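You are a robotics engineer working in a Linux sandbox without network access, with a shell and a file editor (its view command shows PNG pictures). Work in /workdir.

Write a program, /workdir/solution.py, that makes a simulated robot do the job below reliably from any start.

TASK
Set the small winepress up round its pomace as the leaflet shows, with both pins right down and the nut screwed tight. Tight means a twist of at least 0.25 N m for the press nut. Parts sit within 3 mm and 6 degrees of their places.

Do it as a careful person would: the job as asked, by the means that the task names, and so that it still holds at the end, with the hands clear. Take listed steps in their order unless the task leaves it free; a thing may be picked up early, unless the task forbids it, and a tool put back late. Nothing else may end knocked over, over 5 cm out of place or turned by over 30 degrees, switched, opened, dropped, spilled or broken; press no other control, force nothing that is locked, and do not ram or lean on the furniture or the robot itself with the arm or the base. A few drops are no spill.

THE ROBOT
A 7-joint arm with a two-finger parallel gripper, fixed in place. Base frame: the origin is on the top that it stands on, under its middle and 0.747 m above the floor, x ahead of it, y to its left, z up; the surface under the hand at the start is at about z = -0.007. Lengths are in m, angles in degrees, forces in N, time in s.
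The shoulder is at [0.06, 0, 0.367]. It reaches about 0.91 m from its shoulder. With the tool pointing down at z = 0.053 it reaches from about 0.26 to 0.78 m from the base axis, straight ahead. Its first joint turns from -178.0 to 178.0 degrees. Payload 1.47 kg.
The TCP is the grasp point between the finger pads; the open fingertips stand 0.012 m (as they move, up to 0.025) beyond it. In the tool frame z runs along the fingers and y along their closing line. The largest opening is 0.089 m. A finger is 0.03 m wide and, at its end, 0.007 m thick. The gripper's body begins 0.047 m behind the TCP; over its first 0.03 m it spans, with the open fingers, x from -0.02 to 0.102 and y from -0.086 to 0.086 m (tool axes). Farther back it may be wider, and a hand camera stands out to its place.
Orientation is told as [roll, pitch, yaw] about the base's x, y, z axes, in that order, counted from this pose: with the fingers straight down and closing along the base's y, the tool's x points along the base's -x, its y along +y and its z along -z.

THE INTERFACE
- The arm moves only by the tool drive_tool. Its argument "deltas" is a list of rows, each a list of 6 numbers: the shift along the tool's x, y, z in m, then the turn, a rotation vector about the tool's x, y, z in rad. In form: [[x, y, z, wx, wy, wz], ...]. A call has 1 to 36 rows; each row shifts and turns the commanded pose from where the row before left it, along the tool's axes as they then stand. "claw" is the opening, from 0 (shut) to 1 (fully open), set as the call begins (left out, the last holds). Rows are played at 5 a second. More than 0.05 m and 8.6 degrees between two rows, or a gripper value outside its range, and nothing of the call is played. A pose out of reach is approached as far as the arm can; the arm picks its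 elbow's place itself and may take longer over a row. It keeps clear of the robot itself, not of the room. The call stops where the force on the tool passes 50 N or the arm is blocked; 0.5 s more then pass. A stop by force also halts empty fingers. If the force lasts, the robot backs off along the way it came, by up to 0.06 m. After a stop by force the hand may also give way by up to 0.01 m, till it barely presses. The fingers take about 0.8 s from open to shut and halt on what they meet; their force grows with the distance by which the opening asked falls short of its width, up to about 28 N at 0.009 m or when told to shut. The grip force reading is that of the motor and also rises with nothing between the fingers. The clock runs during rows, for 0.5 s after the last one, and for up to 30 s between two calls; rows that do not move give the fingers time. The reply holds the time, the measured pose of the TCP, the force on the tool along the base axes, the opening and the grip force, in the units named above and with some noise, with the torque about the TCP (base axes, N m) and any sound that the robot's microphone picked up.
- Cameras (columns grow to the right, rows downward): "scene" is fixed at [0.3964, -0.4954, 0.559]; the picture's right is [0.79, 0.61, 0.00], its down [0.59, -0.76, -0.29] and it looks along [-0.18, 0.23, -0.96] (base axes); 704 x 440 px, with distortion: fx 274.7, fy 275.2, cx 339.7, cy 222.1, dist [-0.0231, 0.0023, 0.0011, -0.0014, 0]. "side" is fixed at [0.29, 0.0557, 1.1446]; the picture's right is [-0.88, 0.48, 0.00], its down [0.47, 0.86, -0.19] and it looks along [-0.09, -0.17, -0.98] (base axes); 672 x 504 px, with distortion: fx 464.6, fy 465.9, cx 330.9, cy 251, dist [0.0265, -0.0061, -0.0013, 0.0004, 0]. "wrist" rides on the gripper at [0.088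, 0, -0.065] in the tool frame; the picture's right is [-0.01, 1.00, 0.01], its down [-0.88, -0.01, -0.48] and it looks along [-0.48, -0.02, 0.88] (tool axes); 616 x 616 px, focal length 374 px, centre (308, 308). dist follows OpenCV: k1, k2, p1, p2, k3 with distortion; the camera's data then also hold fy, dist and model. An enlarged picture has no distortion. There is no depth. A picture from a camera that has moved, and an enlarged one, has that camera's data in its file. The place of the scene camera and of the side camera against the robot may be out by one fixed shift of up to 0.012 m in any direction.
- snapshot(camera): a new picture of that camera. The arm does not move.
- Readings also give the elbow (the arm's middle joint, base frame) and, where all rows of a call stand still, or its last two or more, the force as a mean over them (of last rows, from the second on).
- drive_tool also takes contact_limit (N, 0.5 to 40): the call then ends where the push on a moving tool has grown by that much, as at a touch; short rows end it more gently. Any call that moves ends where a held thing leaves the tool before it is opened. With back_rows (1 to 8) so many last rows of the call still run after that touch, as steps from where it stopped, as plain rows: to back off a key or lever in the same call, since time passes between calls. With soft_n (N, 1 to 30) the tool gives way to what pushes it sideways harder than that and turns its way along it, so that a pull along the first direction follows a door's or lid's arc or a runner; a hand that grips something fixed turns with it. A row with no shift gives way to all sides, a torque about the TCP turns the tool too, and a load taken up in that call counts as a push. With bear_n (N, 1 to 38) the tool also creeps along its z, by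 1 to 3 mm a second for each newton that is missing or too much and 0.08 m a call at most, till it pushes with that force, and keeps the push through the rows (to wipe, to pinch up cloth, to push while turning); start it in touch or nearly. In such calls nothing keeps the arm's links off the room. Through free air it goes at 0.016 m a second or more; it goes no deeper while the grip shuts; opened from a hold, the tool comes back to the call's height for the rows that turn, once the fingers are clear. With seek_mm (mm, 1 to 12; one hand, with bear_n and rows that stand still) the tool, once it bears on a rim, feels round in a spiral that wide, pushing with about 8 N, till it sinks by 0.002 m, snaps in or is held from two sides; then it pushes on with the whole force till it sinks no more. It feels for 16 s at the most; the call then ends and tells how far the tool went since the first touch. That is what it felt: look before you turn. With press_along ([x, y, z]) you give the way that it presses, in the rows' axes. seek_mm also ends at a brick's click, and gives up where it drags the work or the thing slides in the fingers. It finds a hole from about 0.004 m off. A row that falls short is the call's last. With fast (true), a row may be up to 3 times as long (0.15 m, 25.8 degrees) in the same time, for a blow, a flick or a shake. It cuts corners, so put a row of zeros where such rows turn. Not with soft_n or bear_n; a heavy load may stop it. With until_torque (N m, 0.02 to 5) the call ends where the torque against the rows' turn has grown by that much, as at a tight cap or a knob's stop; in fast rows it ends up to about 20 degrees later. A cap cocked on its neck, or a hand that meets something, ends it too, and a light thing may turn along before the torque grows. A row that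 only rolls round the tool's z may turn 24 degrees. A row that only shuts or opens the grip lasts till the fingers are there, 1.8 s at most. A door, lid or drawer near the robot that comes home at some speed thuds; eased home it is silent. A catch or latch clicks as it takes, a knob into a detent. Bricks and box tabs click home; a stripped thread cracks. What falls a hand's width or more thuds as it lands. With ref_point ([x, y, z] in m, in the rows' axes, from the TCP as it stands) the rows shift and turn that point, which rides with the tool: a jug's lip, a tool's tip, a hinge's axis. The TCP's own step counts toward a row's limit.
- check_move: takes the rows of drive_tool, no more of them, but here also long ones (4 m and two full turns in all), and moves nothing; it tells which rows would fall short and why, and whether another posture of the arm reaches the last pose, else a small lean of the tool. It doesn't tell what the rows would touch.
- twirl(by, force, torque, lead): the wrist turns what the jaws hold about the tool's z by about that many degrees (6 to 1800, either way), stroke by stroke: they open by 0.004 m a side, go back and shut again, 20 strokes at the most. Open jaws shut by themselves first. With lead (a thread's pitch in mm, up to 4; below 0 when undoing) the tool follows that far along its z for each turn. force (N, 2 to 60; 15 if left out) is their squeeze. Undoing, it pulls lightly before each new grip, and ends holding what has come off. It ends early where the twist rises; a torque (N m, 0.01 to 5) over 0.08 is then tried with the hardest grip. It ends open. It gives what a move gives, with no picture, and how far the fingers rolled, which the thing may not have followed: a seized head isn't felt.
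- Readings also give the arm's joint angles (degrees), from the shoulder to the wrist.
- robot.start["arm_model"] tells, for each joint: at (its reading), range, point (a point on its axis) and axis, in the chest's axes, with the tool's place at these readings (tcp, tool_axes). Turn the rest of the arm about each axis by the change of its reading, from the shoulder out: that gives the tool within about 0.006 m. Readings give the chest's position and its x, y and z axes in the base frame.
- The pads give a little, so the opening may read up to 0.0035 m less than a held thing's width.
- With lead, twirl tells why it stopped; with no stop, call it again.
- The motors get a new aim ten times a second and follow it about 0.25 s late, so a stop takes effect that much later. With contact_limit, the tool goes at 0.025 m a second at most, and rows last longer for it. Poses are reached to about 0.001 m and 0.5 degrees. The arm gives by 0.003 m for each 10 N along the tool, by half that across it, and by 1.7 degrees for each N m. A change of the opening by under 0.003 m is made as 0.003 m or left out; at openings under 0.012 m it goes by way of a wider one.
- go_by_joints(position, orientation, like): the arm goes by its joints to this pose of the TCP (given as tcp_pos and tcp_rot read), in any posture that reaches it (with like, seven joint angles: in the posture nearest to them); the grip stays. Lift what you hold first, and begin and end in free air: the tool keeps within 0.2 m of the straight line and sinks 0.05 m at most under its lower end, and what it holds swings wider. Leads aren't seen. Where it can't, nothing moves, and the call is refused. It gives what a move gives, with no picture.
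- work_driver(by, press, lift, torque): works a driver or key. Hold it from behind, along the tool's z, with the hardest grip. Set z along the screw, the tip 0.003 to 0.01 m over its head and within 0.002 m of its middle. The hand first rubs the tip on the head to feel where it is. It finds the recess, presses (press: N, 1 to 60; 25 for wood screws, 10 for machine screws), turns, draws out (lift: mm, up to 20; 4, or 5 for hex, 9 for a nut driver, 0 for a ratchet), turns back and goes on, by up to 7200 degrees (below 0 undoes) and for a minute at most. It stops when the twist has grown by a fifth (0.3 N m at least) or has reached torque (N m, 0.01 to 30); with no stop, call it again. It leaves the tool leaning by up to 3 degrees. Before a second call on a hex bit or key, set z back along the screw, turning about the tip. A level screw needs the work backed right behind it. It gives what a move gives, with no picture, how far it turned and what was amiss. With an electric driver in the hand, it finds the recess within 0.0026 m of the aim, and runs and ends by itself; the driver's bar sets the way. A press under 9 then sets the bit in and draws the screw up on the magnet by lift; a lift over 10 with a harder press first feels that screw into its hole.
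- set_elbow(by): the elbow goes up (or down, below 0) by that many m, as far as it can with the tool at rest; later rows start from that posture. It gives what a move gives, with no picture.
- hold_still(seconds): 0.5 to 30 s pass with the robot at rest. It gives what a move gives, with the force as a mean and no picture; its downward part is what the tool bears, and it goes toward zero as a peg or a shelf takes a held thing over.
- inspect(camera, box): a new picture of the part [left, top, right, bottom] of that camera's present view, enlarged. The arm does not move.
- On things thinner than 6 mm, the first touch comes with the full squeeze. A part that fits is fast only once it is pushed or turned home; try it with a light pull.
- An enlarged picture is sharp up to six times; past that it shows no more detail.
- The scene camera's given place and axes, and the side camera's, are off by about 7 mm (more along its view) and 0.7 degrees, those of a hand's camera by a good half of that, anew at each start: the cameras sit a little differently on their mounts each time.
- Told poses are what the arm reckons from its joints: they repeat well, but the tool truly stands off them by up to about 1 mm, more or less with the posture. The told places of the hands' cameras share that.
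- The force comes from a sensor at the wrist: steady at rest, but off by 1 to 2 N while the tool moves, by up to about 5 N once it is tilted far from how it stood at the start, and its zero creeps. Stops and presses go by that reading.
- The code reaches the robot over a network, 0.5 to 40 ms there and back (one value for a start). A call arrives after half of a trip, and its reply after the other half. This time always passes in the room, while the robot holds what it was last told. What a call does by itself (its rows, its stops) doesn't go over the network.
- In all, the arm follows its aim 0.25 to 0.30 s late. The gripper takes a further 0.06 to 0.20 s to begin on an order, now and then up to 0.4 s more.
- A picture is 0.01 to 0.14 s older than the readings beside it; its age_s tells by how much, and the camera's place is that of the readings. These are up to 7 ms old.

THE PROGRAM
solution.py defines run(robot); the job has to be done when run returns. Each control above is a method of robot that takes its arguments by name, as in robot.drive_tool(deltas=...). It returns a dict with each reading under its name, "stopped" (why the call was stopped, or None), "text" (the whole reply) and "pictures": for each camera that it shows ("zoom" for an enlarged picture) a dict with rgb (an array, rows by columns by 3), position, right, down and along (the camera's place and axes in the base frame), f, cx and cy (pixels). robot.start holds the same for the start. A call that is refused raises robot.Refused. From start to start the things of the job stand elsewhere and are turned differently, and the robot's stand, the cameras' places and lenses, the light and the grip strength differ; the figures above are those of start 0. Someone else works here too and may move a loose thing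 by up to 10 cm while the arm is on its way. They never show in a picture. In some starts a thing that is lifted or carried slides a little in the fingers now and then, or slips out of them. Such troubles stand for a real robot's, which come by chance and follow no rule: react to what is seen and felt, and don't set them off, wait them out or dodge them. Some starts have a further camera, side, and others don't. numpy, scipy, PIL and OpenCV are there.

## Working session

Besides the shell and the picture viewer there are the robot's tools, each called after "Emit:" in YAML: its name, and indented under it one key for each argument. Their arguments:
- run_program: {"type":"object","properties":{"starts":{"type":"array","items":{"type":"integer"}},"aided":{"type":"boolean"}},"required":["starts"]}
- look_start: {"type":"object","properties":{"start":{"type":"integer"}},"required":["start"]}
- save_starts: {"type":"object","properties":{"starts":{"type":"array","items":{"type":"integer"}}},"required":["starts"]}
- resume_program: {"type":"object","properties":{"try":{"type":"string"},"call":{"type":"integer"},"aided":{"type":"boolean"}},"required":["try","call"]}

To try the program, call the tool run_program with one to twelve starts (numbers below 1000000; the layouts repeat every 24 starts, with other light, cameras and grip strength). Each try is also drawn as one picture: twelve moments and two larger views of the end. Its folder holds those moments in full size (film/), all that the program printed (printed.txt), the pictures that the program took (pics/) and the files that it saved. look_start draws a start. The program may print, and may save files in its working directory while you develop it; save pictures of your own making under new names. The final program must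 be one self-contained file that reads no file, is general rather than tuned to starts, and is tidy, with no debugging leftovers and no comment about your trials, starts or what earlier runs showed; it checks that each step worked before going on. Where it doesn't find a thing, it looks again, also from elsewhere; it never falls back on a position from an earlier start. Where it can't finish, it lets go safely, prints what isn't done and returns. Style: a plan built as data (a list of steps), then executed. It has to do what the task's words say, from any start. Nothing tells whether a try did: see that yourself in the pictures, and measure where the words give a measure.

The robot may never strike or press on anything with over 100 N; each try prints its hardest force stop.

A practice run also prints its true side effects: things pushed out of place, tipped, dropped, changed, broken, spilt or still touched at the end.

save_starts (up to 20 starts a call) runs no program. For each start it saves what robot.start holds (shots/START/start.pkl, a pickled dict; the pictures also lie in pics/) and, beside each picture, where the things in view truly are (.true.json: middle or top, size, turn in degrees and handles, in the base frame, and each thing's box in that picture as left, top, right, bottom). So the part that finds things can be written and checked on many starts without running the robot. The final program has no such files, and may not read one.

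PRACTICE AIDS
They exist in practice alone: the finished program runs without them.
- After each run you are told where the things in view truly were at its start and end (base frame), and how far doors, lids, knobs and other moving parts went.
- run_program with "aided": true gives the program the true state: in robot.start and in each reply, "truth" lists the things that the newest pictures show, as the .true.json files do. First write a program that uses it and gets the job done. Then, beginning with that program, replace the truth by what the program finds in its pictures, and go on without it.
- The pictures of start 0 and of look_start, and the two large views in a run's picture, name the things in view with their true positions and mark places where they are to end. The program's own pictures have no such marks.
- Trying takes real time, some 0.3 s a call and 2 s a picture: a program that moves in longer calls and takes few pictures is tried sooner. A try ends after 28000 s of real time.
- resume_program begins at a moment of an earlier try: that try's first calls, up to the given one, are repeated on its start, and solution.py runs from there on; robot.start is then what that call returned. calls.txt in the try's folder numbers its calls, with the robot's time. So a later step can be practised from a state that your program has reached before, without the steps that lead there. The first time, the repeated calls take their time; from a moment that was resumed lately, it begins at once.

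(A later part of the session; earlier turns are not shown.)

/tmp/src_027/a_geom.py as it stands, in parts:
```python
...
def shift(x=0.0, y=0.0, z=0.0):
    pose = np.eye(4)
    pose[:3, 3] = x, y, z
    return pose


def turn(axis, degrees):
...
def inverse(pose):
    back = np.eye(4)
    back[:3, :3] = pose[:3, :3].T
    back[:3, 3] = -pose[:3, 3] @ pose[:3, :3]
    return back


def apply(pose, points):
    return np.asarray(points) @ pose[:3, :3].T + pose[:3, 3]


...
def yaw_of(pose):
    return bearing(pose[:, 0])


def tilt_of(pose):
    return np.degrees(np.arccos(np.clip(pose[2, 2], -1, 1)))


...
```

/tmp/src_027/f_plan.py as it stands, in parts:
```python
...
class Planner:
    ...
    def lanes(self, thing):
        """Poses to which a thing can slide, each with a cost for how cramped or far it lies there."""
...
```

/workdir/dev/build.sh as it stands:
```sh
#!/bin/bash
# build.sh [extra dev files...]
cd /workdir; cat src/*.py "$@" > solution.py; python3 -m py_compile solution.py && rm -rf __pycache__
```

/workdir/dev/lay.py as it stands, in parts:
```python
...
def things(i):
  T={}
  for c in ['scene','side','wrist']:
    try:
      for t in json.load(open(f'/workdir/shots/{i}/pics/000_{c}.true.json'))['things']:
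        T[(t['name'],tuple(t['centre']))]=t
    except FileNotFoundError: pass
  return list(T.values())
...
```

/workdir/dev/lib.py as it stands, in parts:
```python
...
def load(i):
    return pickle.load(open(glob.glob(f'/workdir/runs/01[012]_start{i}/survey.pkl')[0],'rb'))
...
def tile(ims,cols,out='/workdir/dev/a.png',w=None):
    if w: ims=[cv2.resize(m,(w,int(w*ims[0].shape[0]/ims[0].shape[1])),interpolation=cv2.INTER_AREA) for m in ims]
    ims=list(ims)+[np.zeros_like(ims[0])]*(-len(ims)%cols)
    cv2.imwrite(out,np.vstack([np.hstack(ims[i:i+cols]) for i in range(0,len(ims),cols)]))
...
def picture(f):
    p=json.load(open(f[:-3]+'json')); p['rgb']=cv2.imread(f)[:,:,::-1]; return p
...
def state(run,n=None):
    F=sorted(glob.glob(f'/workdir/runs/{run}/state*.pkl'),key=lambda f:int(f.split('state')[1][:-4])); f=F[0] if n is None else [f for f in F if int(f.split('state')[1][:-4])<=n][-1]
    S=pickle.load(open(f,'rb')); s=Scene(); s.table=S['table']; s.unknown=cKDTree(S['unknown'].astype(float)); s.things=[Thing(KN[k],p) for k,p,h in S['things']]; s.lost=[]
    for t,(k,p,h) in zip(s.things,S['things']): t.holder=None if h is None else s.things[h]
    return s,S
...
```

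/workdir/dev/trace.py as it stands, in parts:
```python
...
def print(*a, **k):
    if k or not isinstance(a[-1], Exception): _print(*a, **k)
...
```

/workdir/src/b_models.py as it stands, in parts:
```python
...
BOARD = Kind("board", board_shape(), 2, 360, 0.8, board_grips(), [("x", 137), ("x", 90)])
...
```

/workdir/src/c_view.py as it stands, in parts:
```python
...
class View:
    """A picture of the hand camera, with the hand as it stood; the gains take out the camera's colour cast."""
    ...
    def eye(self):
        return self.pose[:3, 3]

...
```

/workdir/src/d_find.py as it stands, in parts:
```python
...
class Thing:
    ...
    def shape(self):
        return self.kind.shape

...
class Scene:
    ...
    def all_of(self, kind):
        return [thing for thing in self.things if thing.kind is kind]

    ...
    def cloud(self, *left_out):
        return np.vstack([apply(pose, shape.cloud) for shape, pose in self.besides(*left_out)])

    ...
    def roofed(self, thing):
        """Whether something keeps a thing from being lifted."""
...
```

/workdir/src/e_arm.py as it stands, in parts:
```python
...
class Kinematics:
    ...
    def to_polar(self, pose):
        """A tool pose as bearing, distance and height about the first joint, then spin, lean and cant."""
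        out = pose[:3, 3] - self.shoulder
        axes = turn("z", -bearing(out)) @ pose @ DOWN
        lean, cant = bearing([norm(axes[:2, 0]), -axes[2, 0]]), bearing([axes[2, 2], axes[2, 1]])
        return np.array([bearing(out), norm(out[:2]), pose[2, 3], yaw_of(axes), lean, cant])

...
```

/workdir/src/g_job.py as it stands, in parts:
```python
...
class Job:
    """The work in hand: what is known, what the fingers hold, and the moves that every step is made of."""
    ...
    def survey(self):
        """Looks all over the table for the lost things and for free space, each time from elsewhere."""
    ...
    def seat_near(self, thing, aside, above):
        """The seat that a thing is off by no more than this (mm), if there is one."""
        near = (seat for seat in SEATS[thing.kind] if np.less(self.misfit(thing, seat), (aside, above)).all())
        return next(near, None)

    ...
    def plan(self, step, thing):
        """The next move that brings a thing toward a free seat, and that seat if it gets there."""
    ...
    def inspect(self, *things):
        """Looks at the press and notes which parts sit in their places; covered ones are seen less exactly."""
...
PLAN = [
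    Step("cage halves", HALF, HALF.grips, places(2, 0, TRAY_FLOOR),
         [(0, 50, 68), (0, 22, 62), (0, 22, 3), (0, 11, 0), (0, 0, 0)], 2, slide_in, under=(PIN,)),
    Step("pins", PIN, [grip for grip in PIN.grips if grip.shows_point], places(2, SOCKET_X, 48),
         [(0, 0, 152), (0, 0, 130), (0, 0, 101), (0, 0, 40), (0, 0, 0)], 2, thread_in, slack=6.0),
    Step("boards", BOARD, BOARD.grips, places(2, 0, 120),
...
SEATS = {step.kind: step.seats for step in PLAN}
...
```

```bash
cd /workdir && cat dev/plan0.py; cat dev/lib.py; dev/build.sh dev/trace.py; grep -n "" runs/035_start125/calls.txt | sed -n '225,260p' | cut -c1-120
```

```text
exec(open('/workdir/dev/lib.py').read())
class R: Refused=KeyError; start=pickle.load(open('/workdir/shots/0/start.pkl','rb'))
def job_of(i):
    j=Job(R); sc=j.scene; sc.table,th,u=pickle.load(open(f'/tmp/scene{i}.pkl','rb')); sc.unknown=cKDTree(u); sc.things=[Thing(KN[n],p) for n,p in th]; j.base=sc.things[0]; sc.lost=[]; return j
def play(j,step,only=None):
    o=[]
    for _ in range(6):
        if not j.free_seats(step) or (only and only.seat is not None): break
        try: m,seat=min((j.plan(step,t) for t in ([only] if only else j.scene.all_of(step.kind)) if t.seat is None),key=lambda p:p[0].cost)
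        except Trouble as e: o.append('STUCK'); break
        a=j.kinematics.to_polar(m.way[-1]@m.put@m.grip.tool); m.thing.pose=m.way[-1]; m.thing.seat=seat
        o.append(f"{m.cost-15:.0f}/{a[4]:.0f}" if seat is not None else f"PARK{m.cost-15:.0f}t{tilt_of(m.way[-1]):.0f}")
        if m.cost>130 and m.lifts and m.thing.kind is not PIN: p=m.way[-1]; m.thing.pose=shift(*p[:2,3],j.scene.table)@turn('z',yaw_of(p))
    return ' '.join(o)
if __name__=='__main__':
  for i in map(int,sys.argv[1:]):
    j=job_of(i); t0=time.time()
    print(f'{i:2d}',' | '.join(play(j,s) for s in PLAN),round(time.time()-t0),flush=True)
import sys,glob,pickle,time,os
for _f in sorted(glob.glob('/workdir/src/*.py')): exec(compile(open(_f).read(),_f,'exec'))
np.set_printoptions(suppress=True,precision=2,linewidth=170)
def load(i):
    return pickle.load(open(glob.glob(f'/workdir/runs/01[012]_start{i}/survey.pkl')[0],'rb'))
OFF={'press base':(12.5,0),'cage half':(32,180),'half-moon board':(29.5,180)}
def tpose(t):
    dy,fl=OFF.get(t['name'],(0,0))
    return shift(*t['centre'][:2],t['foot_top_z'][0])@turn('z',t['yaw']+fl)@shift(0,-dy*MM)
def draw(v,shape,pose,others=(),col=(0,255,0),im=None,k=1):
    im=cv2.resize(v.rgb[:,:,::-1],None,fx=k,fy=k,interpolation=cv2.INTER_CUBIC) if im is None else im
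    for u in (v.project(apply(pose,shape.points[v.edges(shape,pose,others)]))+.5)*k-.5: cv2.circle(im,(int(u[0]*16),int(u[1]*16)),10,col,-1,cv2.LINE_AA,4)
    return im
def tile(ims,cols,out='/workdir/dev/a.png',w=None):
    if w: ims=[cv2.resize(m,(w,int(w*ims[0].shape[0]/ims[0].shape[1])),interpolation=cv2.INTER_AREA) for m in ims]
    ims=list(ims)+[np.zeros_like(ims[0])]*(-len(ims)%cols)
    cv2.imwrite(out,np.vstack([np.hstack(ims[i:i+cols]) for i in range(0,len(ims),cols)]))
def truths(T):
    R={}
    for t in T:
        p=tpose(t)
        if not any(apart(p,q)[0]<.01 for q in R.get(t['name'],[])): R.setdefault(t['name'],[]).append(p)
    a,b=R['locking pin']; R['pin block']=[shift(*((a[:2,3]+b[:2,3])/2),R['press base'][0][2,3])@turn('z',bearing(a[:,3]-b[:,3]))]
    return R
def calibrated(i):
    D,T=load(i); R=truths(T); f=f'/tmp/cal{i}.pkl'
    V=[View(p,np.eye(4),tool,o) for tag,p,tool,o in D if tag!='start']
    if not os.path.exists(f):
        B=base_shape(); pickle.dump(calibrate(B,fit(B,R['press base'][0],V[-4:],(8,8,8,.01,.01,4),reaches=(14,10,6)),V),open(f,'wb'))
    p,m=pickle.load(open(f,'rb'))
    for v in V: v.pose=v.told@m
    return V,p,R
import json
KN={k.name:k for k in KINDS}
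def run_pics(run):
    R=[int(l.split()[0][1:]) for l in open(f'/workdir/runs/{run}/log.txt') if 'REFUSED' in l]
    def n(k):
        for r in R: k+=r<=k
        return k
    N=[n(int(l.split()[0])) for l in open(f'/workdir/runs/{run}/calls.txt') if l.split()[-1] in('snapshot','inspect')]
    F=sorted([f for f in glob.glob(f'/workdir/runs/{run}/pics/*.png') if not os.path.basename(f).startswith('000')],key=lambda f:int(os.path.basename(f).split('_')[0]))
    return dict(zip(N,F))
def picture(f):
    p=json.load(open(f[:-3]+'json')); p['rgb']=cv2.imread(f)[:,:,::-1]; return p
def measures(run,want=lambda m:True):
    P=run_pics(run); f=open(f'/workdir/runs/{run}/measures.pkl','rb')
    while True:
        try: m=pickle.load(f)
        except EOFError: return
        m['n']=m['views'][-1][0]
        if not want(m) or any(n not in P for n,_,_ in m['views']): continue
        m['V']=[View(picture(P[n]),m['mount'],t,o) for n,t,o in m['views']]; m['O']=[(KN[k].shape,p) for k,p in m['others']]; m['K']=KN[m['kind']]
        yield m
def tw(p):
    t=to_twist(p); return np.r_[t[:3]*1000,np.degrees(t[3:])]
def scene_of(m):
    s=Scene(); s.table=m['table']; s.things=[Thing(KN[k],p) for k,p in m['others']]; t=Thing(m['K'],m['before']); s.lost=[t]; return s,t
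def terr(m,p):
    T=[t for t in m['truth'] if t['name'].endswith(m['kind'])]; c=apply(p,m['K'].shape.middle)
    return min([c-t['centre'] for t in T],key=norm,default=np.full(3,np.nan))*1000
def state(run,n=None):
    F=sorted(glob.glob(f'/workdir/runs/{run}/state*.pkl'),key=lambda f:int(f.split('state')[1][:-4])); f=F[0] if n is None else [f for f in F if int(f.split('state')[1][:-4])<=n][-1]
    S=pickle.load(open(f,'rb')); s=Scene(); s.table=S['table']; s.unknown=cKDTree(S['unknown'].astype(float)); s.things=[Thing(KN[k],p) for k,p,h in S['things']]; s.lost=[]
    for t,(k,p,h) in zip(s.things,S['things']): t.holder=None if h is None else s.things[h]
    return s,S
def kin(): return Kinematics(pickle.load(open('/workdir/shots/0/start.pkl','rb')))
225:225 369.6 s drive_tool
226:226 371.7 s drive_tool
227:227 371.7 s snapshot
228:228 373.2 s drive_tool
229:229 373.2 s snapshot
230:230 375.3 s drive_tool
231:231 383.0 s drive_tool
232:232 390.4 s drive_tool
233:233 391.3 s drive_tool
234:234 392.9 s drive_tool
235:235 394.5 s drive_tool
236:236 394.5 s snapshot
237:237 396.1 s drive_tool
238:238 397.1 s drive_tool
239:239 398.3 s go_by_joints
240:240 398.4 s snapshot
241:241 400.4 s drive_tool
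242:242 401.4 s drive_tool
243:243 402.7 s go_by_joints
244:244 402.7 s snapshot
245:245 404.3 s drive_tool
246:246 405.2 s drive_tool
247:247 406.6 s go_by_joints
248:248 406.6 s snapshot
249:249 432.0 s drive_tool
250:250 433.2 s drive_tool
251:251 435.0 s go_by_joints
252:252 436.1 s go_by_joints
253:253 436.1 s snapshot
254:254 438.0 s drive_tool
255:255 438.0 s snapshot
256:256 462.4 s drive_tool
257:257 462.4 s snapshot
258:258 465.2 s drive_tool
259:259 465.2 s snapshot
260:260 489.5 s drive_tool
```

Emit:
run_program:
  starts: [125]
  aided: true

```text
start 125: the program ran to its end; ended at 903 s after 506 calls; force stops 0; side effects: none; picture: runs/036_start125/film.png
truly, at the start (base frame, m): press base middle [0.329, -0.22, 0.108], turned -77.0 degrees; cage half middle [0.389, 0.119, 0.054], turned 2.0 degrees; cage half middle [0.372, -0.474, 0.054], turned -61.0 degrees; locking pin middle [0.213, -0.663, 0.063], turned -82.0 degrees; locking pin middle [0.264, -0.658, 0.063], turned -53.0 degrees; half-moon board middle [0.352, -0.012, 0.021], turned 133.0 degrees; press block middle [0.172, 0.303, 0.016], turned -119.0 degrees; half-moon board middle [0.18, 0.112, 0.021], turned -133.0 degrees; press block middle [0.413, 0.253, 0.016], turned -139.0 degrees; pressure plate middle [0.018, -0.403, 0.013], turned -166.0 degrees; press nut middle [0.178, -0.523, 0.014], turned -120.0 degrees
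truly, at the end (base frame, m): press base middle [0.329, -0.22, 0.108], turned -77.0 degrees; cage half middle [0.347, -0.216, 0.099], turned 103.0 degrees; cage half middle [0.287, -0.23, 0.099], turned -76.0 degrees; locking pin middle [0.336, -0.306, 0.106], turned -163.0 degrees; locking pin middle [0.297, -0.139, 0.106], turned 27.0 degrees; half-moon board middle [0.346, -0.217, 0.141], turned 103.0 degrees; press block middle [0.323, -0.25, 0.152], turned 104.0 degrees; half-moon board middle [0.288, -0.23, 0.141], turned -77.0 degrees; press block middle [0.31, -0.195, 0.152], turned -77.0 degrees; pressure plate middle [0.316, -0.222, 0.183], turned -112.0 degrees; press nut middle [0.317, -0.223, 0.212], turned -9.0 degrees
The press is set up and its nut is tight.
```

```bash
cd /workdir && grep -n -i "board\|choose\|slide" runs/036_start125/log.txt | grep -v "held" | cut -c1-190 | head -50; ls runs/036_start125/*.pkl
```

```text
21:  find28 board close=False ok=True 0.75 at[-182.6 57.0 0.3 29.7 -0.0 -0.0] err[-0.7 0.7 -0.8] yaw-0.0 tilt 0.0/0 cpu 4
22:  find28 board close=False ok=True 0.71 at[-332.2 -40.3 0.3 123.6 -0.0 -0.1] err[-0.8 -0.0 -0.6] yaw-0.2 tilt 0.0/0 cpu 3
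39:  pic34x2 board 0.73 d=[-0.9 0.9 0.0 0.0 0.0 -0.1] at[-183.2 57.7 -0.0 29.6 -0.0 0.0] err[-0.6 1.9 -0.7] yaw-0.2 tilt 0.0/0
41:  choose cost 18.0 g57 w12 pick[14 344 113 -12 26 0] put[-32 378 158 136 26 0] cpu 0.4
42:  choose cost 18.0 g57 w12 pick[-60 570 113 -1 26 0] put[-32 378 158 136 26 0] cpu 0.4
54:  pic42x2 board 0.82 d=[-0.0 -0.7 0.1 -0.0 -0.0 0.1] at[-182.9 57.1 0.1 29.8 -0.0 0.0] err[-1.1 1.5 -0.6] yaw-0.0 tilt 0.0/0
55:  pic42x2 board 0.79 d=[0.3 1.1 0.2 -0.0 0.0 -0.1] at[-332.6 -40.4 0.2 123.5 -0.1 0.0] err[-1.3 1.0 -0.5] yaw-0.3 tilt 0.0/0
99:  pic72x2 board 0.78 d=[0.7 0.2 0.1 0.0 0.0 -0.4] at[-182.3 57.4 0.1 29.2 -0.0 -0.0] err[-0.4 1.0 -0.5] yaw-0.4 tilt 0.0/0
102:  choose cost 18.1 g57 w12 pick[-60 570 113 -1 26 0] put[-51 309 158 -25 26 0] cpu 0.2
157:  pic108x2 board 0.78 d=[-0.5 -0.7 0.0 0.0 0.0 0.3] at[-182.4 57.2 0.2 29.4 -0.1 -0.0] err[-1.3 1.0 -0.5] yaw-0.1 tilt 0.0/0
160:  choose cost 15.7 g13 w16 pick[-76 682 127 83 17 -1] put[-49 422 170 -28 18 0] cpu 1.2
161:  choose cost 15.7 g13 w16 pick[-72 690 127 95 18 0] put[-49 422 170 -28 18 0] cpu 1.1
229:  choose cost 17.9 g1 w16 pick[-73 692 127 80 -8 1] put[-30 274 170 118 -8 0] cpu 1.4
299:  pic202x2 board 0.86 d=[0.1 0.3 0.1 0.0 0.0 0.1] at[-182.6 57.1 0.2 29.7 -0.1 -0.1] err[-1.1 1.1 -0.3] yaw-0.0 tilt 0.0/0
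303:advance ['boards'] (next call 203)
304:  choose cost 15.4 g66 w15 pick[-1 300 52 44 10 0] put[-36 365 171 49 10 0] cpu 0.6
305:  slide cost 0.1 g218 w15 pick[44 170 50 -43 30 0] put[43 280 50 -41 30 0] cpu 0.1
313:  pic207x2 board 0.88 d=[-0.3 -0.3 0.1 -0.0 0.0 -0.0] at[-182.7 56.7 0.3 29.6 -0.1 -0.1] err[-1.5 1.1 -0.3] yaw-0.0 tilt 0.0/0
317:  pic209x1 board 0.87 d=[0.7 -0.0 0.1 -0.0 -0.0 -0.0] at[-182.1 57.0 0.3 29.6 -0.1 -0.1] err[-1.0 0.5 -0.2] yaw-0.1 tilt 0.0/0
347:  pic231x2 board 0.90 d=[0.4 -0.2 0.6 -0.2 -0.0 -0.1] at[0.7 -0.0 120.6 -0.1 -0.0 0.2] err[-0.2 1.1 -0.4] yaw0.1 tilt 0.3/0
350:VERIFY board 0.8/0.1 n5@231
351:advance ['boards'] (next call 232)
352:  slide cost 0.1 g218 w15 pick[44 170 50 -43 30 0] put[43 280 50 -41 30 0] cpu 0.1
366:  PIC242x2 board 0.85 d=[-1.8 -1.3 0.1 0.0 0.0 0.4] at[-330.9 -42.5 -0.1 124.0 -0.1 -0.1] err[-1.7 -1.3 -0.4] yaw0.2 tilt 0.0/0
372:  pic245x1 board 0.86 d=[0.9 0.8 0.0 -0.0 0.0 -0.1] at[-332.0 -42.1 -0.1 123.8 -0.1 -0.0] err[-1.6 -0.0 -0.4] yaw0.0 tilt 0.0/0
380:advance ['boards'] (next call 252)
381:  choose cost 16.3 g67 w15 pick[45 274 52 92 20 0] put[-47 316 171 -120 20 0] cpu 0.6
390:  pic257x2 board 0.82 d=[-0.6 -1.0 0.1 -0.0 0.0 -0.9] at[-382.2 57.2 1.4 122.9 -0.1 -0.0] err[-0.1 -1.2 1.0] yaw0.1 tilt 0.0/0
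397:  pic260x1 board 0.83 d=[0.0 1.3 -0.3 0.0 0.0 0.0] at[-383.3 56.5 1.1 123.0 -0.1 -0.0] err[-1.0 -0.3 0.8] yaw0.2 tilt 0.0/0
431:  pic285x2 board 0.86 d=[-0.3 -0.3 0.4 -0.2 0.2 -0.2] at[0.4 -0.4 120.4 -0.4 0.2 0.4] err[-1.7 1.4 -0.8] yaw0.1 tilt 0.6/0
432:  pic285x2 board 0.89 d=[-0.5 -0.2 0.6 -0.1 -0.1 -0.5] at[0.7 0.1 120.6 179.5 0.1 -0.1] err[-0.6 0.9 -0.4] yaw0.0 tilt 0.2/0
435:VERIFY board 0.8/0.1 n6@285
437:  choose cost 15.5 g6 w78 pick[70 325 37 -8 15 0] put[-44 364 173 -33 15 0] cpu 0.2
438:  choose cost 15.5 g6 w78 pick[36 436 37 6 15 0] put[-44 364 173 -33 15 0] cpu 0.3
500:  pic332x2 board 0.82 d=[0.1 0.4 0.3 -0.0 0.1 0.3] at[0.5 -0.0 120.3 -0.1 0.3 0.4] err[-1.2 0.9 -0.9] yaw0.2 tilt 0.7/0
501:  pic332x2 board 0.88 d=[0.0 -0.0 0.4 -0.0 -0.1 0.5] at[0.7 0.1 120.4 180.0 0.2 -0.1] err[-0.5 0.2 -0.6] yaw0.2 tilt 0.3/0
507:  choose cost 16.4 g5 w78 pick[36 435 37 6 8 0] put[-38 315 174 141 8 0] cpu 0.4
557:  pic368x2 board 0.74 d=[-0.2 0.2 0.2 0.1 0.1 -0.1] at[0.3 0.2 120.2 -0.3 0.4 0.3] err[-0.5 1.2 -0.9] yaw-0.0 tilt 0.7/0
558:  pic368x2 board 0.69 d=[0.3 -0.2 0.1 -0.0 -0.1 0.1] at[0.4 0.3 120.1 -179.9 0.3 -0.1] err[0.1 0.7 -0.8] yaw0.3 tilt 0.4/0
565:  choose cost 15.1 g2 w31 pick[-96 407 32 -39 8 0] put[-41 341 202 -36 8 0] cpu 0.2
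618:  choose cost 15.1 g0 w31 pick[-77 535 29 136 0 0] put[-41 339 237 -126 0 0] cpu 0.3
runs/036_start125/measures.pkl
runs/036_start125/state108.pkl
runs/036_start125/state152.pkl
runs/036_start125/state202.pkl
runs/036_start125/state231.pkl
runs/036_start125/state251.pkl
runs/036_start125/state285.pkl
runs/036_start125/state332.pkl
runs/036_start125/state34.pkl
runs/036_start125/state368.pkl
runs/036_start125/state399.pkl
runs/036_start125/state72.pkl
```

```bash
cd /workdir && cat > dev/w125.py <<'E'
exec(open('/workdir/dev/lib.py').read())
class R: Refused=KeyError; start=pickle.load(open('/workdir/shots/0/start.pkl','rb'))
def job_at(run,n):
    j=Job(R); s,S=state(run,n); j.scene=j.planner.scene=s; j.base=s.things[0]
    for t in s.things:
        if t.holder is j.base and t.kind in SEATS: t.seat=j.seat_near(t,6,6)
    return j
if __name__=='__main__':
  j=job_at('036_start125',202); step=PLAN[2]; rng=np.random.default_rng(0)
  print(len(j.scene.unknown.data))
  for t in j.scene.all_of(BOARD):
    p0=t.pose; body=apply(p0,t.shape.cloud); print('unknown gap',j.scene.unknown.query(body)[0].min(), 'known gap', cKDTree(j.scene.cloud(t)).query(body)[0].min())
    for k in range(10):
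        t.pose=shift(*rng.normal(0,.002,2))@p0@turn('z',rng.normal(0,1))
        try: m,s=j.plan(step,t); print(round(m.cost),m.lifts,len(j.planner.lanes(t)),end=' | ')
        except Trouble as e: print('STUCK',j.scene.roofed(t),len(j.planner.lanes(t)),end=' | ')
    t.pose=p0; print()
E
OMP_NUM_THREADS=1 python3 dev/w125.py; ls runs/035_start125/pics | grep png | tail -50 | tr '\n' ' '; sed -n '260,296p' runs/035_start125/calls.txt | tr '\n' ';'
```

```text
177_wrist.png 182_wrist.png 183_zoom.png 189_wrist.png 190_zoom.png 193_wrist.png 194_zoom.png 197_wrist.png 198_wrist.png 209_wrist.png 214_wrist.png 216_wrist.png 221_wrist.png 223_wrist.png 227_wrist.png 233_wrist.png 238_wrist.png 239_zoom.png 248_wrist.png 249_zoom.png 254_wrist.png 255_zoom.png 258_wrist.png 260_wrist.png 268_wrist.png 273_wrist.png 277_wrist.png 281_wrist.png 287_wrist.png 289_wrist.png 292_wrist.png 294_wrist.png 297_wrist.png 299_wrist.png 302_wrist.png 304_wrist.png 306_wrist.png 309_wrist.png 311_wrist.png 313_wrist.png 316_wrist.png 318_wrist.png 320_wrist.png 322_wrist.png 325_wrist.png 327_wrist.png 329_wrist.png 331_wrist.png 334_wrist.png 336_wrist.png 260 489.5 s drive_tool;261 489.5 s snapshot;262 491.5 s drive_tool;263 491.5 s snapshot;264 515.8 s drive_tool;265 515.8 s snapshot;266 517.8 s drive_tool;267 517.8 s snapshot;268 541.9 s drive_tool;269 541.9 s snapshot;270 543.9 s drive_tool;271 543.9 s snapshot;272 568.1 s drive_tool;273 568.1 s snapshot;274 570.0 s drive_tool;275 570.1 s snapshot;276 594.0 s drive_tool;277 594.0 s snapshot;278 596.0 s drive_tool;279 596.0 s snapshot;280 622.1 s drive_tool;281 622.1 s snapshot;282 624.3 s drive_tool;283 624.3 s snapshot;284 649.7 s drive_tool;285 649.7 s snapshot;286 651.7 s drive_tool;287 651.7 s snapshot;288 676.4 s drive_tool;289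 676.4 s snapshot;290 678.5 s drive_tool;291 678.5 s snapshot;292 702.8 s drive_tool;293 702.8 s snapshot;294 704.9 s drive_tool;295 704.9 s snapshot;296 729.1 s drive_tool;Traceback (most recent call last):
  File "/workdir/dev/w125.py", line 9, in <module>
    j=job_at('036_start125',202); step=PLAN[2]; rng=np.random.default_rng(0)
  File "/workdir/dev/w125.py", line 4, in job_at
    j=Job(R); s,S=state(run,n); j.scene=j.planner.scene=s; j.base=s.things[0]
  File "/workdir/src/g_job.py", line 9, in __init__
    self.arm = Arm(robot)
               ~~~^^^^^^^
  File "/workdir/src/e_arm.py", line 85, in __init__
    self.gains = self.look().balance()
                 ~~~~~~~~~^^
  File "/workdir/src/e_arm.py", line 111, in look
    picture = self.robot.snapshot(camera="wrist")["pictures"]["wrist"]
              ^^^^^^^^^^^^^^^^^^^
AttributeError: type object 'R' has no attribute 'snapshot'
```

```bash
cd /workdir && sed -i "s|^class R: .*|class R:\n    Refused=KeyError; start=pickle.load(open('/workdir/shots/0/start.pkl','rb'))\n    def snapshot(camera): return R.start|" dev/w125.py && OMP_NUM_THREADS=1 python3 dev/w125.py; sed -n 1,135p src/e_arm.py
```

```text
49518
unknown gap 0.15316018739168852 known gap 0.0530132042947492
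15 True 51 | 15 True 51 | 15 True 51 | 15 True 51 | 15 True 51 | 15 True 51 | 15 True 51 | 15 True 51 | 15 True 51 | 15 True 51 | 
unknown gap 0.24508760796630708 known gap 0.03953377695946965
135 False 41 | 135 False 44 | 135 False 41 | 135 False 44 | 135 False 45 | 135 False 44 | 135 False 45 | 135 False 41 | 135 False 41 | 135 False 44 | 

# ---------------------------------------------------------------- the arm

class Kinematics:
    """The arm's chain of joints, from the model that the robot gives."""

    def __init__(self, start):
        model, chest = start["arm_model"], np.array(start["chest position"])
        self.zero = np.radians(model["at"])
        self.limits = np.radians(np.array(model["range"]) + np.outer([6, 6, 6, 1.5, 6, 6, 6], [1, -1])).T
        self.pivots, self.axes = np.array(model["point"]) + chest, unit(np.array(model["axis"]))
        self.tool = shift(*(model["tcp"] + chest))
        self.tool[:3, :3] = np.transpose(model["tool_axes"])
        self.shoulder = self.pivots[0]

    def forward(self, joints):
        """Tool poses, joint places and joint axes for rows of joint angles."""
        chain = np.tile(np.eye(4), (len(joints), 1, 1))
        pivots, axes = [], []
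        for angles, pivot, axis in zip((joints - self.zero).T, self.pivots, self.axes):
            pivots.append(chain[:, :3, :3] @ pivot + chain[:, :3, 3])
            axes.append(chain[:, :3, :3] @ axis)
            link = np.tile(np.eye(4), (len(joints), 1, 1))
            link[:, :3, :3] = Rotation.from_rotvec(np.outer(angles, axis)).as_matrix()
            link[:, :3, 3] = pivot - link[:, :3, :3] @ pivot
            chain = chain @ link
        return chain @ self.tool, np.stack(pivots, 1), np.stack(axes, 1)

    def solve(self, poses):
        """Elbow-up joint angles for these tool poses, whether they reach them, and the joints' places."""
        poses = np.array(poses)
        polar = np.radians([self.to_polar(pose)[[0, 3]] for pose in poses])
        joints = np.c_[polar[:, 0], np.tile([0.2, 0, 1.8, 0, 1.0], (len(poses), 1)), -polar[:, 1]]
        for count in range(28):
            tools, pivots, axes = self.forward(joints)
            turns = Rotation.from_matrix(poses[:, :3, :3] @ tools[:, :3, :3].transpose(0, 2, 1)).as_rotvec()
            miss = np.c_[poses[:, :3, 3] - tools[:, :3, 3], 0.3 * turns][..., None]
            effect = np.concatenate([np.cross(axes, tools[:, None, :3, 3] - pivots), 0.3 * axes], 2)
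            ease = (joints * [0, 0, -0.3, 0, -0.1, 0, 0] * (count < 18))[..., None]
            cause = effect.transpose(0, 2, 1)
            step = (ease + effect @ np.linalg.solve(cause @ effect + 2e-4 * np.eye(6), miss - cause @ ease))[..., 0]
            joints = np.clip(joints + step / np.maximum(1, np.abs(step).max(1, keepdims=True) / 0.4), *self.limits)
        upper, lower = pivots[:, 3] - self.shoulder, pivots[:, 5] - pivots[:, 3]
        stretch = norm(upper + lower) / (norm(upper) + norm(lower))
        return np.degrees(joints), (norm(miss[..., 0]) < MM) & (stretch < 0.988), pivots

    def to_polar(self, pose):
        """A tool pose as bearing, distance and height about the first joint, then spin, lean and cant."""
        out = pose[:3, 3] - self.shoulder
        axes = turn("z", -bearing(out)) @ pose @ DOWN
        lean, cant = bearing([norm(axes[:2, 0]), -axes[2, 0]]), bearing([axes[2, 2], axes[2, 1]])
        return np.array([bearing(out), norm(out[:2]), pose[2, 3], yaw_of(axes), lean, cant])

    def from_polar(self, polar):
        angle, distance, height, spin, lean, cant = polar
        return (shift(*self.shoulder[:2]) @ turn("z", angle) @ shift(distance, 0, height)
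                @ turn("z", spin) @ turn("y", lean) @ turn("x", cant) @ DOWN)

    def sweep(self, stations, step=0.04):
        """Tool poses, a row apart, that lead round the robot through these polar stations."""
        stations = np.array(stations)
        angle, distance, height, spin, lean, cant = np.diff(stations, axis=0).T
        lengths = norm(np.c_[np.radians(angle) * np.maximum(stations[1:, 1], stations[:-1, 1]), distance, height])
        rows = np.r_[0, np.cumsum(np.maximum(lengths / step, (np.hypot(angle + spin, lean) + abs(cant)) / 8.3))]
        return [self.from_polar([np.interp(row, rows, column) for column in stations.T])
                for row in np.linspace(0, rows[-1], int(rows[-1]) + 2)[1:]]


def between(a, b, step=0.045, angle=8.4):
    """Poses on the straight way from a to b."""
    twist = to_twist(inverse(a) @ b)
    count = max(1, int(np.ceil(max(norm(twist[:3]) / step, np.degrees(norm(twist[3:])) / angle))))
    return [a @ from_twist(twist * (k + 1) / count) for k in range(count)]


class Arm:
    """Moves the tool and keeps track of its commanded pose."""

    def __init__(self, robot):
        self.robot = robot
        self.kinematics = Kinematics(robot.start)
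        self.reading = robot.start
        self.aim = self.pose
        self.mount, self.gains = np.eye(4), 1.0
        self.gains = self.look().balance()

    @property
    def pose(self):
        pose = shift(*self.reading["tcp_pos"])
        pose[:3, :3] = Rotation.from_euler("xyz", self.reading["tcp_rot"], degrees=True).as_matrix()
        return pose @ turn("y", 180)

    @property
    def opening(self):
        return self.reading["opening"] / MM

    @property
    def twist(self):
        return self.reading["ft_torque"][2]

    @property
    def joints(self):
        return np.array(self.reading["joint angles"])

    @property
    def stray(self):
        """How far each joint is off the elbow-up posture."""
        return abs(self.joints - self.kinematics.solve([self.aim])[0][0])

    def look(self):
        picture = self.robot.snapshot(camera="wrist")["pictures"]["wrist"]
        return View(picture, self.mount, self.pose, round(self.opening), self.gains)

    def zoom(self, view, point):
        """A new picture, enlarged four times round a point in the present view."""
        half = view.size // 8
        middle = np.clip(view.project(point).round().astype(int), half, view.size - half)
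        reply = self.robot.inspect(camera="wrist", box=np.r_[middle - half, middle + half].tolist())
        return View(reply["pictures"]["zoom"], self.mount, view.tool, view.opening, self.gains)

    def follow(self, poses, opening=None, rest=0, **options):
        """Drives through the poses; True if nothing stopped the tool."""
        if opening is not None:
            options["claw"] = float(np.clip(opening / WIDEST, 0, 1))
        poses = list(poses) + [poses[-1]] * rest
        for first in range(0, len(poses), 36):
            rows, aim = [], self.aim
            for pose in poses[first:first + 36]:
                row = to_twist(inverse(aim) @ pose)
                rows.append([*row[:3].round(4).tolist(), *np.radians(np.degrees(row[3:]).round(2)).tolist()])
                aim = aim @ from_twist(rows[-1])
            self.reading = self.robot.drive_tool(deltas=rows, **options)
            stopped = self.reading["stopped"] or "out of reach" in self.reading["text"]
            self.aim = self.pose if stopped else aim
            if stopped:
```

```bash
cd /workdir && grep -n "class View" -A22 src/c_view.py; ls runs/035_start125/pics | grep png | head -42 | tr '\n' ' '; cat runs/035_start125/pics/000_wrist.json; head -40 runs/035_start125/calls.txt | grep snap | tr '\n' ';'; head -40 runs/036_start125/calls.txt | grep snap | tr '\n' ';'; sed -n 14,40p runs/036_start125/log.txt | grep -v "#" | cut -c1-170
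```

```text
12:class View:
13-    """A picture of the hand camera, with the hand as it stood; the gains take out the camera's colour cast."""
14-
15-    def __init__(self, picture, mount, tool, opening, gains=1.0):
16-        self.rgb = np.ascontiguousarray(picture["rgb"], np.uint8)
17-        self.told = shift(*picture["position"])
18-        self.told[:3, :3] = Rotation.from_matrix(np.c_[picture["right"], picture["down"], picture["along"]]).as_matrix()
19-        self.pose = self.told @ mount
20-        self.focal = picture["f"]
21-        self.centre = np.array([picture["cx"], picture["cy"]]) - 0.5
22-        self.size = np.array(self.rgb.shape[1::-1])
23-        self.tool, self.opening = tool, opening
24-        balanced = np.minimum(self.rgb / 255 * gains, 1).astype(np.float32)
25-        self.lab = cv2.cvtColor(blurred(balanced, 0.7), cv2.COLOR_RGB2Lab)
26-
27-    @property
28-    def eye(self):
29-        return self.pose[:3, 3]
30-
31-    def project(self, points):
32-        local = (points - self.eye) @ self.pose[:3, :3]
33-        return self.centre + self.focal * local[..., :2] / np.maximum(local[..., 2:], 1e-3)
34-
000_scene.png 000_side.png 000_wrist.png 001_wrist.png 006_wrist.png 008_wrist.png 010_wrist.png 013_wrist.png 015_wrist.png 017_wrist.png 020_wrist.png 022_wrist.png 026_wrist.png 028_wrist.png 031_wrist.png 033_wrist.png 038_wrist.png 040_wrist.png 044_wrist.png 050_wrist.png 052_wrist.png 060_wrist.png 062_wrist.png 066_wrist.png 068_wrist.png 072_wrist.png 078_wrist.png 083_wrist.png 086_wrist.png 089_wrist.png 092_wrist.png 100_wrist.png 104_wrist.png 108_wrist.png 111_wrist.png 115_wrist.png 122_wrist.png 126_wrist.png 130_wrist.png 132_wrist.png 138_wrist.png 146_wrist.png {"position": [0.1465, -0.3463, 0.4334], "right": [0.0597, 0.9983, 0.0031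], "down": [0.8882, -0.0545, 0.4562], "along": [0.4556, -0.0245, -0.8898], "f": 364.3, "cx": 308.0, "cy": 308.0, "age_s": 0.124}1 0.0 s snapshot;5 6.7 s snapshot;7 8.7 s snapshot;9 10.7 s snapshot;11 12.7 s snapshot;13 14.6 s snapshot;15 16.6 s snapshot;17 18.6 s snapshot;19 20.6 s snapshot;22 30.2 s snapshot;24 33.2 s snapshot;26 36.2 s snapshot;28 39.1 s snapshot;32 70.3 s snapshot;34 72.4 s snapshot;37 77.1 s snapshot;1 0.1 s snapshot;5 6.8 s snapshot;7 8.9 s snapshot;9 11.0 s snapshot;11 13.0 s snapshot;13 14.9 s snapshot;15 16.9 s snapshot;17 18.9 s snapshot;19 20.9 s snapshot;22 30.7 s snapshot;24 33.7 s snapshot;26 36.6 s snapshot;28 39.6 s snapshot;32 71.9 s snapshot;34 73.9 s snapshot;37 79.0 s snapshot;  find28 leaflet close=False ok=True 0.90 at[48.3 240.1 1.8 -3.9 0.1 0.4] err[0.7 0.1 -0.6] yaw0.4 tilt 0.5/0 cpu 2
  find28 cage half close=False ok=True 0.81 at[-346.1 155.0 0.1 -101.4 -0.0 -0.1] err[-0.4 -0.9 -1.5] yaw-0.1 tilt 0.0/0 cpu 5
  find28 cage half close=False ok=True 0.83 at[248.9 25.4 0.1 -164.1 0.0 -0.0] err[-1.8 -0.3 -1.7] yaw0.2 tilt 0.1/0 cpu 3
  find28 board close=False ok=True 0.75 at[-182.6 57.0 0.3 29.7 -0.0 -0.0] err[-0.7 0.7 -0.8] yaw-0.0 tilt 0.0/0 cpu 4
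  find28 board close=False ok=True 0.71 at[-332.2 -40.3 0.3 123.6 -0.0 -0.1] err[-0.8 -0.0 -0.6] yaw-0.2 tilt 0.0/0 cpu 3
  find28 plate close=False ok=True 0.89 at[107.0 -332.7 -0.3 76.6 -0.0 -0.0] err[-0.9 0.2 -1.6] yaw-14.1 tilt 0.0/0 cpu 1
  find28 nut close=False ok=True 0.88 at[260.3 -204.4 -0.1 136.8 -0.0 -0.1] err[-0.9 0.4 -1.7] yaw0.1 tilt 0.0/0 cpu 1
  find28 pin block close=False ok=True 0.87 at[407.7 -176.7 -0.2 84.4 -0.0 -0.1] cpu 1
  find28 block close=False ok=True 0.94 at[-544.0 -20.2 -0.5 138.5 -0.0 -0.1] err[-0.4 -0.3 -1.8] yaw0.8 tilt 0.0/0 cpu 1
  find28 block close=False ok=True 0.90 at[-440.8 202.5 -0.2 118.3 -0.0 -0.1] err[-0.9 0.4 -1.8] yaw0.6 tilt 0.0/0 cpu 1
  find28 pin close=False ok=True 0.66 at[404.7 -202.5 4.8 84.3 -0.0 -0.1] err[-0.9 0.4 -1.4] yaw89.6 tilt 0.0/1 cpu 2
  find28 pin close=False ok=True 0.65 at[413.3 -150.4 4.9 84.4 -0.0 -0.1] err[0.8 -1.0 -1.4] yaw60.7 tilt 0.0/2 cpu 2
  outlook [-47 381 335 128 -20 0] cpu 0.2
  route [(3, 0, -47, 381, 335)] cpu 0.0
  outlook [-52 482 272 132 -50 15] cpu 0.2
  route [(6, 0, -52, 482, 272)] cpu 0.0
  pic34x2 press base 0.79 d=[-0.7 -0.6 0.2 0.1 0.0 -0.1] at[0.0 0.0 0.0 -0.0 -0.0 -0.0] err[-1.5 1.0 18.6] yaw0.2 tilt 0.1/0
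  pic34x2 board 0.73 d=[-0.9 0.9 0.0 0.0 0.0 -0.1] at[-183.2 57.7 -0.0 29.6 -0.0 0.0] err[-0.6 1.9 -0.7] yaw-0.2 tilt 0.0/0
advance ['cage halves'] (next call 35)
```

Emit:
save_starts:
  starts: [125]

```text
shots/125: start.pkl, pics/000_scene.true.json, pics/000_wrist.true.json, pics/000_side.true.json
```

```bash
cd /workdir && cat > dev/rep.py <<'E'
exec(open('/workdir/dev/lib.py').read())
def replay(run,i):
    F=sorted(f for f in glob.glob(f'/workdir/runs/{run}/pics/*_wrist.png'))[1:]
    class R:
        Refused=KeyError; start=pickle.load(open(f'/workdir/shots/{i}/start.pkl','rb'))
        def snapshot(camera): return dict(pictures=dict(wrist=picture(F[0])))
    j=Job(R); a=j.arm; cam=inverse(a.pose)@View(R.start['pictures']['wrist'],np.eye(4),a.pose,89).told
    def view(f):
        v=View(picture(f),a.mount,None,89,a.gains); v.tool=v.told@inverse(cam); return v
    it=iter(F[1:]); a.look=lambda: view(next(it)); j.sweep_to=a.rise=a.take_posture=lambda *a,**k: True
    j.survey(); return j,F,view
def show(j):
    for t in j.scene.things: print(t.kind.name,(t.middle*1000).round(),round(yaw_of(t.pose)),round(tilt_of(t.pose)),end='; ')
    print('LOST',[t.kind.name for t in j.scene.lost])
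if __name__=='__main__':
    j,F,view=replay(sys.argv[1],sys.argv[2]); show(j)
    for t in j.scene.all_of(BOARD):
        body=apply(t.pose,t.shape.cloud); d,k=j.scene.unknown.query(body); print('unknown gap',d.min(),j.scene.unknown.data[k[d.argmin()]])
        try: m,s=j.plan(PLAN[2],t); print(round(m.cost),m.lifts,len(j.planner.lanes(t)))
        except Trouble as e: print('STUCK',j.scene.roofed(t),len(j.planner.lanes(t)))
E
OMP_NUM_THREADS=1 python3 dev/rep.py 035_start125 125
```

```text
press base [ 328. -219.  126.] -77 0; leaflet [ 655. -199.  130.] -80 0; cage half [388. 118.  52.] -178 0; cage half [ 370. -474.   52.] 119 0; board [351. -11.  20.] -47 0; board [179. 112.  20.] 47 0; plate [  17. -402.   11.] 0 0; nut [ 178. -522.   12.] 60 0; pin block [ 239. -660.   16.] 8 0; block [171. 303.  14.] 62 0; block [412. 254.  14.] 42 0; pin [ 213. -663.   61.] 8 0; pin [ 265. -659.   61.] 8 0; LOST []
unknown gap 0.15284834146562035 [ 0.54 -0.04  0.02]
15 True 43
unknown gap 0.24555389100822952 [0.   0.32 0.02]
135 False 39
```

```bash
cd /workdir && cat > dev/rep2.py <<'E'
exec(open('/workdir/dev/rep.py').read().split("if __name__")[0])
j,F,view=replay('035_start125',125)
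P=lambda n: view(f'/workdir/runs/035_start125/pics/{n:03d}_wrist.png')
N=[int(os.path.basename(f)[:3]) for f in F]
for n in N[13:]:
    v=P(n); print(n,(j.kinematics.to_polar(v.tool)*[1,1000,1000,1,1,1]).round().astype(int).tolist(),end=' ') if n<70 or 255<n<296 else 0
print()
q=iter([n for n in N if n>=38]); j.arm.look=lambda: P(next(q)); j.travel=lambda *a,**k: None
j.inspect(); show(j); print(next(q))
E
OMP_NUM_THREADS=1 python3 dev/rep2.py;  grep snap runs/035_start125/calls.txt | sed -n '13,40p' | cut -d' ' -f1,2 | tr '\n' ';'
```

```text
38 [-47, 381, 334, 128, -20, 0] 40 [-52, 482, 271, 132, -50, 15] 44 [1, 308, 237, 79, -35, 0] 50 [19, 346, 270, 60, -5, 0] 52 [13, 369, 168, -12, 26, 0] 60 [-51, 374, 328, 72, -20, 15] 62 [-40, 349, 344, 121, -5, 0] 66 [-62, 600, 260, 125, -20, 0] 68 [-52, 543, 264, 115, 10, -1] 258 [-30, 272, 272, 139, -8, 0] 260 [-30, 272, 272, 139, -8, -1] 268 [-40, 309, 374, 130, -20, 0] 273 [-17, 307, 309, 107, 10, 15] 277 [-40, 310, 373, 130, -20, 0] 281 [-17, 307, 309, 107, 10, 15] 287 [-47, 381, 335, 128, -20, 0] 289 [-52, 482, 272, 133, -50, 15] 292 [-47, 380, 334, 128, -20, 0] 294 [-51, 482, 272, 133, -50, 15] 
press base [ 329. -218.  126.] -77 0; leaflet [ 655. -199.  130.] -80 0; cage half [388. 118.  52.] -178 0; cage half [ 370. -474.   52.] 119 0; board [351. -10.  20.] -47 0; board [179. 112.  20.] 47 0; plate [  17. -402.   11.] 0 0; nut [ 178. -522.   12.] 60 0; pin block [ 239. -660.   16.] 8 0; block [171. 303.  14.] 62 0; block [412. 254.  14.] 42 0; pin [ 213. -663.   61.] 8 0; pin [ 265. -659.   61.] 8 0; LOST []
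44
28 39.1;32 70.3;34 72.4;37 77.1;42 81.5;44 84.8;50 92.2;52 94.9;55 100.4;57 101.9;60 107.3;65 113.9;69 121.0;72 125.0;74 129.0;77 132.9;84 142.0;87 145.1;91 151.6;93 154.3;97 159.8;103 165.6;106 194.8;110 198.9;112 201.2;117 207.7;124 217.9;127 222.0;
```

```bash
cd /workdir && python3 - <<'E'
exec(open('/workdir/dev/lib.py').read())
ims=[]
for n in (44,50,52,60,62,122,126,268):
    m=cv2.imread(f'runs/035_start125/pics/{n:03d}_wrist.png'); cv2.putText(m,str(n),(10,40),0,1.3,(0,255,255),3); ims.append(m)
tile(ims,4,w=380)
E
```

```text
(no output)
```

View /workdir/dev/a.png

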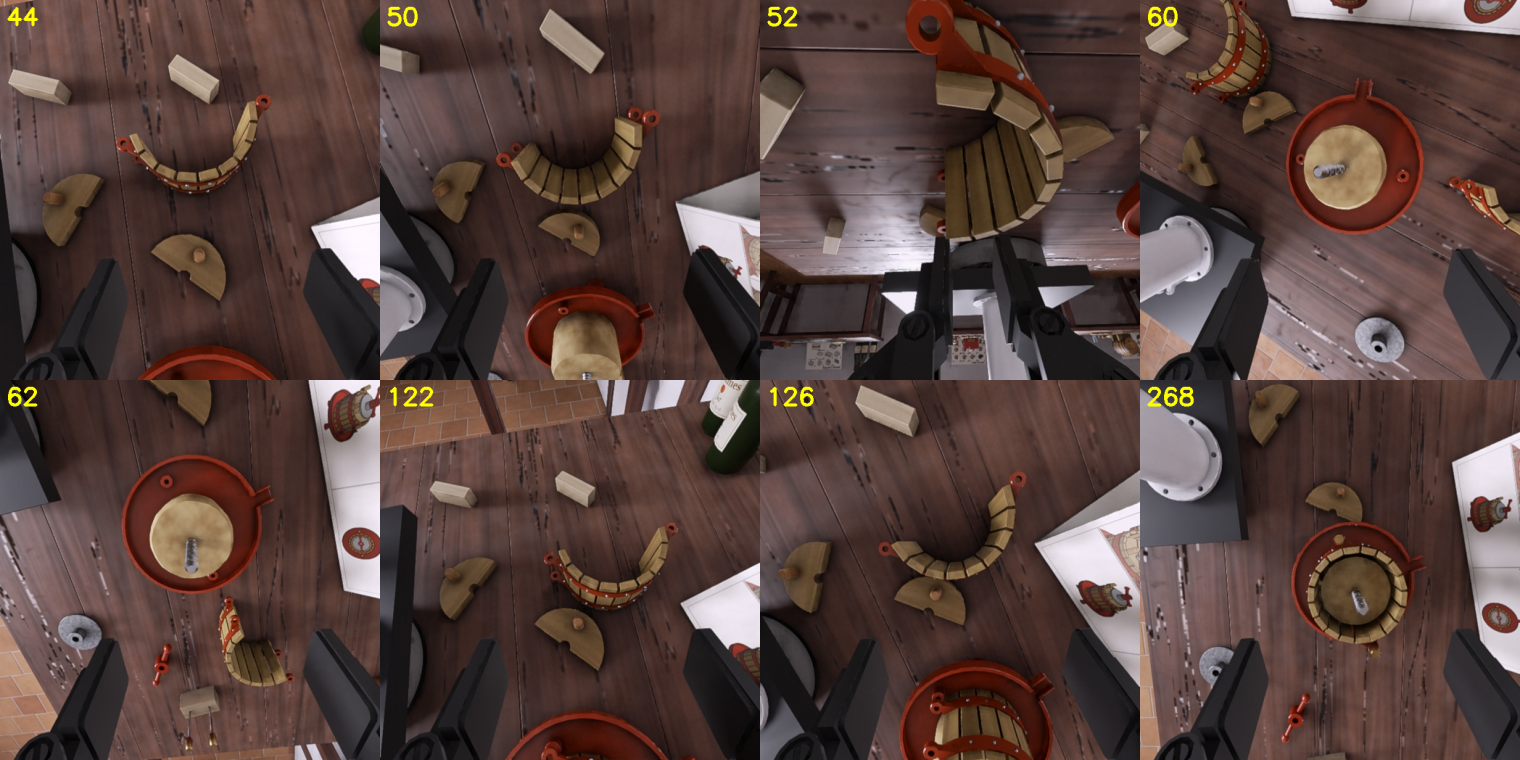

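```bash
cd /workdir && ls runs/035_start125/pics | grep png | sed -n '38,58p' | tr '\n' ' '; python3 - <<'E'
exec(open('/workdir/dev/lib.py').read())
ims=[]
N=sorted(int(os.path.basename(f)[:3]) for f in glob.glob('runs/035_start125/pics/*_wrist.png'))
for n in [n for n in N if n>=130][:8]:
    m=cv2.imread(f'runs/035_start125/pics/{n:03d}_wrist.png'); cv2.putText(m,str(n),(10,40),0,1.3,(0,255,255),3); ims.append(m)
tile(ims,4,w=380)
E
sed -n '104,135p' runs/035_start125/calls.txt | tr '\n' ';'
```

```text
126_wrist.png 130_wrist.png 132_wrist.png 138_wrist.png 146_wrist.png 149_wrist.png 151_wrist.png 155_wrist.png 165_wrist.png 167_wrist.png 171_wrist.png 175_wrist.png 177_wrist.png 182_wrist.png 183_zoom.png 189_wrist.png 190_zoom.png 193_wrist.png 194_zoom.png 197_wrist.png 198_wrist.png 104 193.9 s drive_tool;105 194.8 s drive_tool;106 194.8 s snapshot;107 196.5 s drive_tool;108 197.6 s go_by_joints;109 198.8 s go_by_joints;110 198.9 s snapshot;111 201.2 s drive_tool;112 201.2 s snapshot;113 202.5 s drive_tool;114 205.2 s drive_tool;115 206.4 s drive_tool;116 207.7 s drive_tool;117 207.7 s snapshot;118 210.7 s drive_tool;119 212.5 s drive_tool;120 214.8 s drive_tool;121 215.8 s go_by_joints;122 217.2 s go_by_joints;123 217.9 s drive_tool;124 217.9 s snapshot;125 219.8 s drive_tool;126 222.0 s drive_tool;127 222.0 s snapshot;128 226.1 s drive_tool;129 226.1 s snapshot;130 228.0 s drive_tool;131 229.9 s drive_tool;132 229.9 s snapshot;133 231.9 s drive_tool;134 233.3 s drive_tool;135 234.7 s drive_tool;
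```

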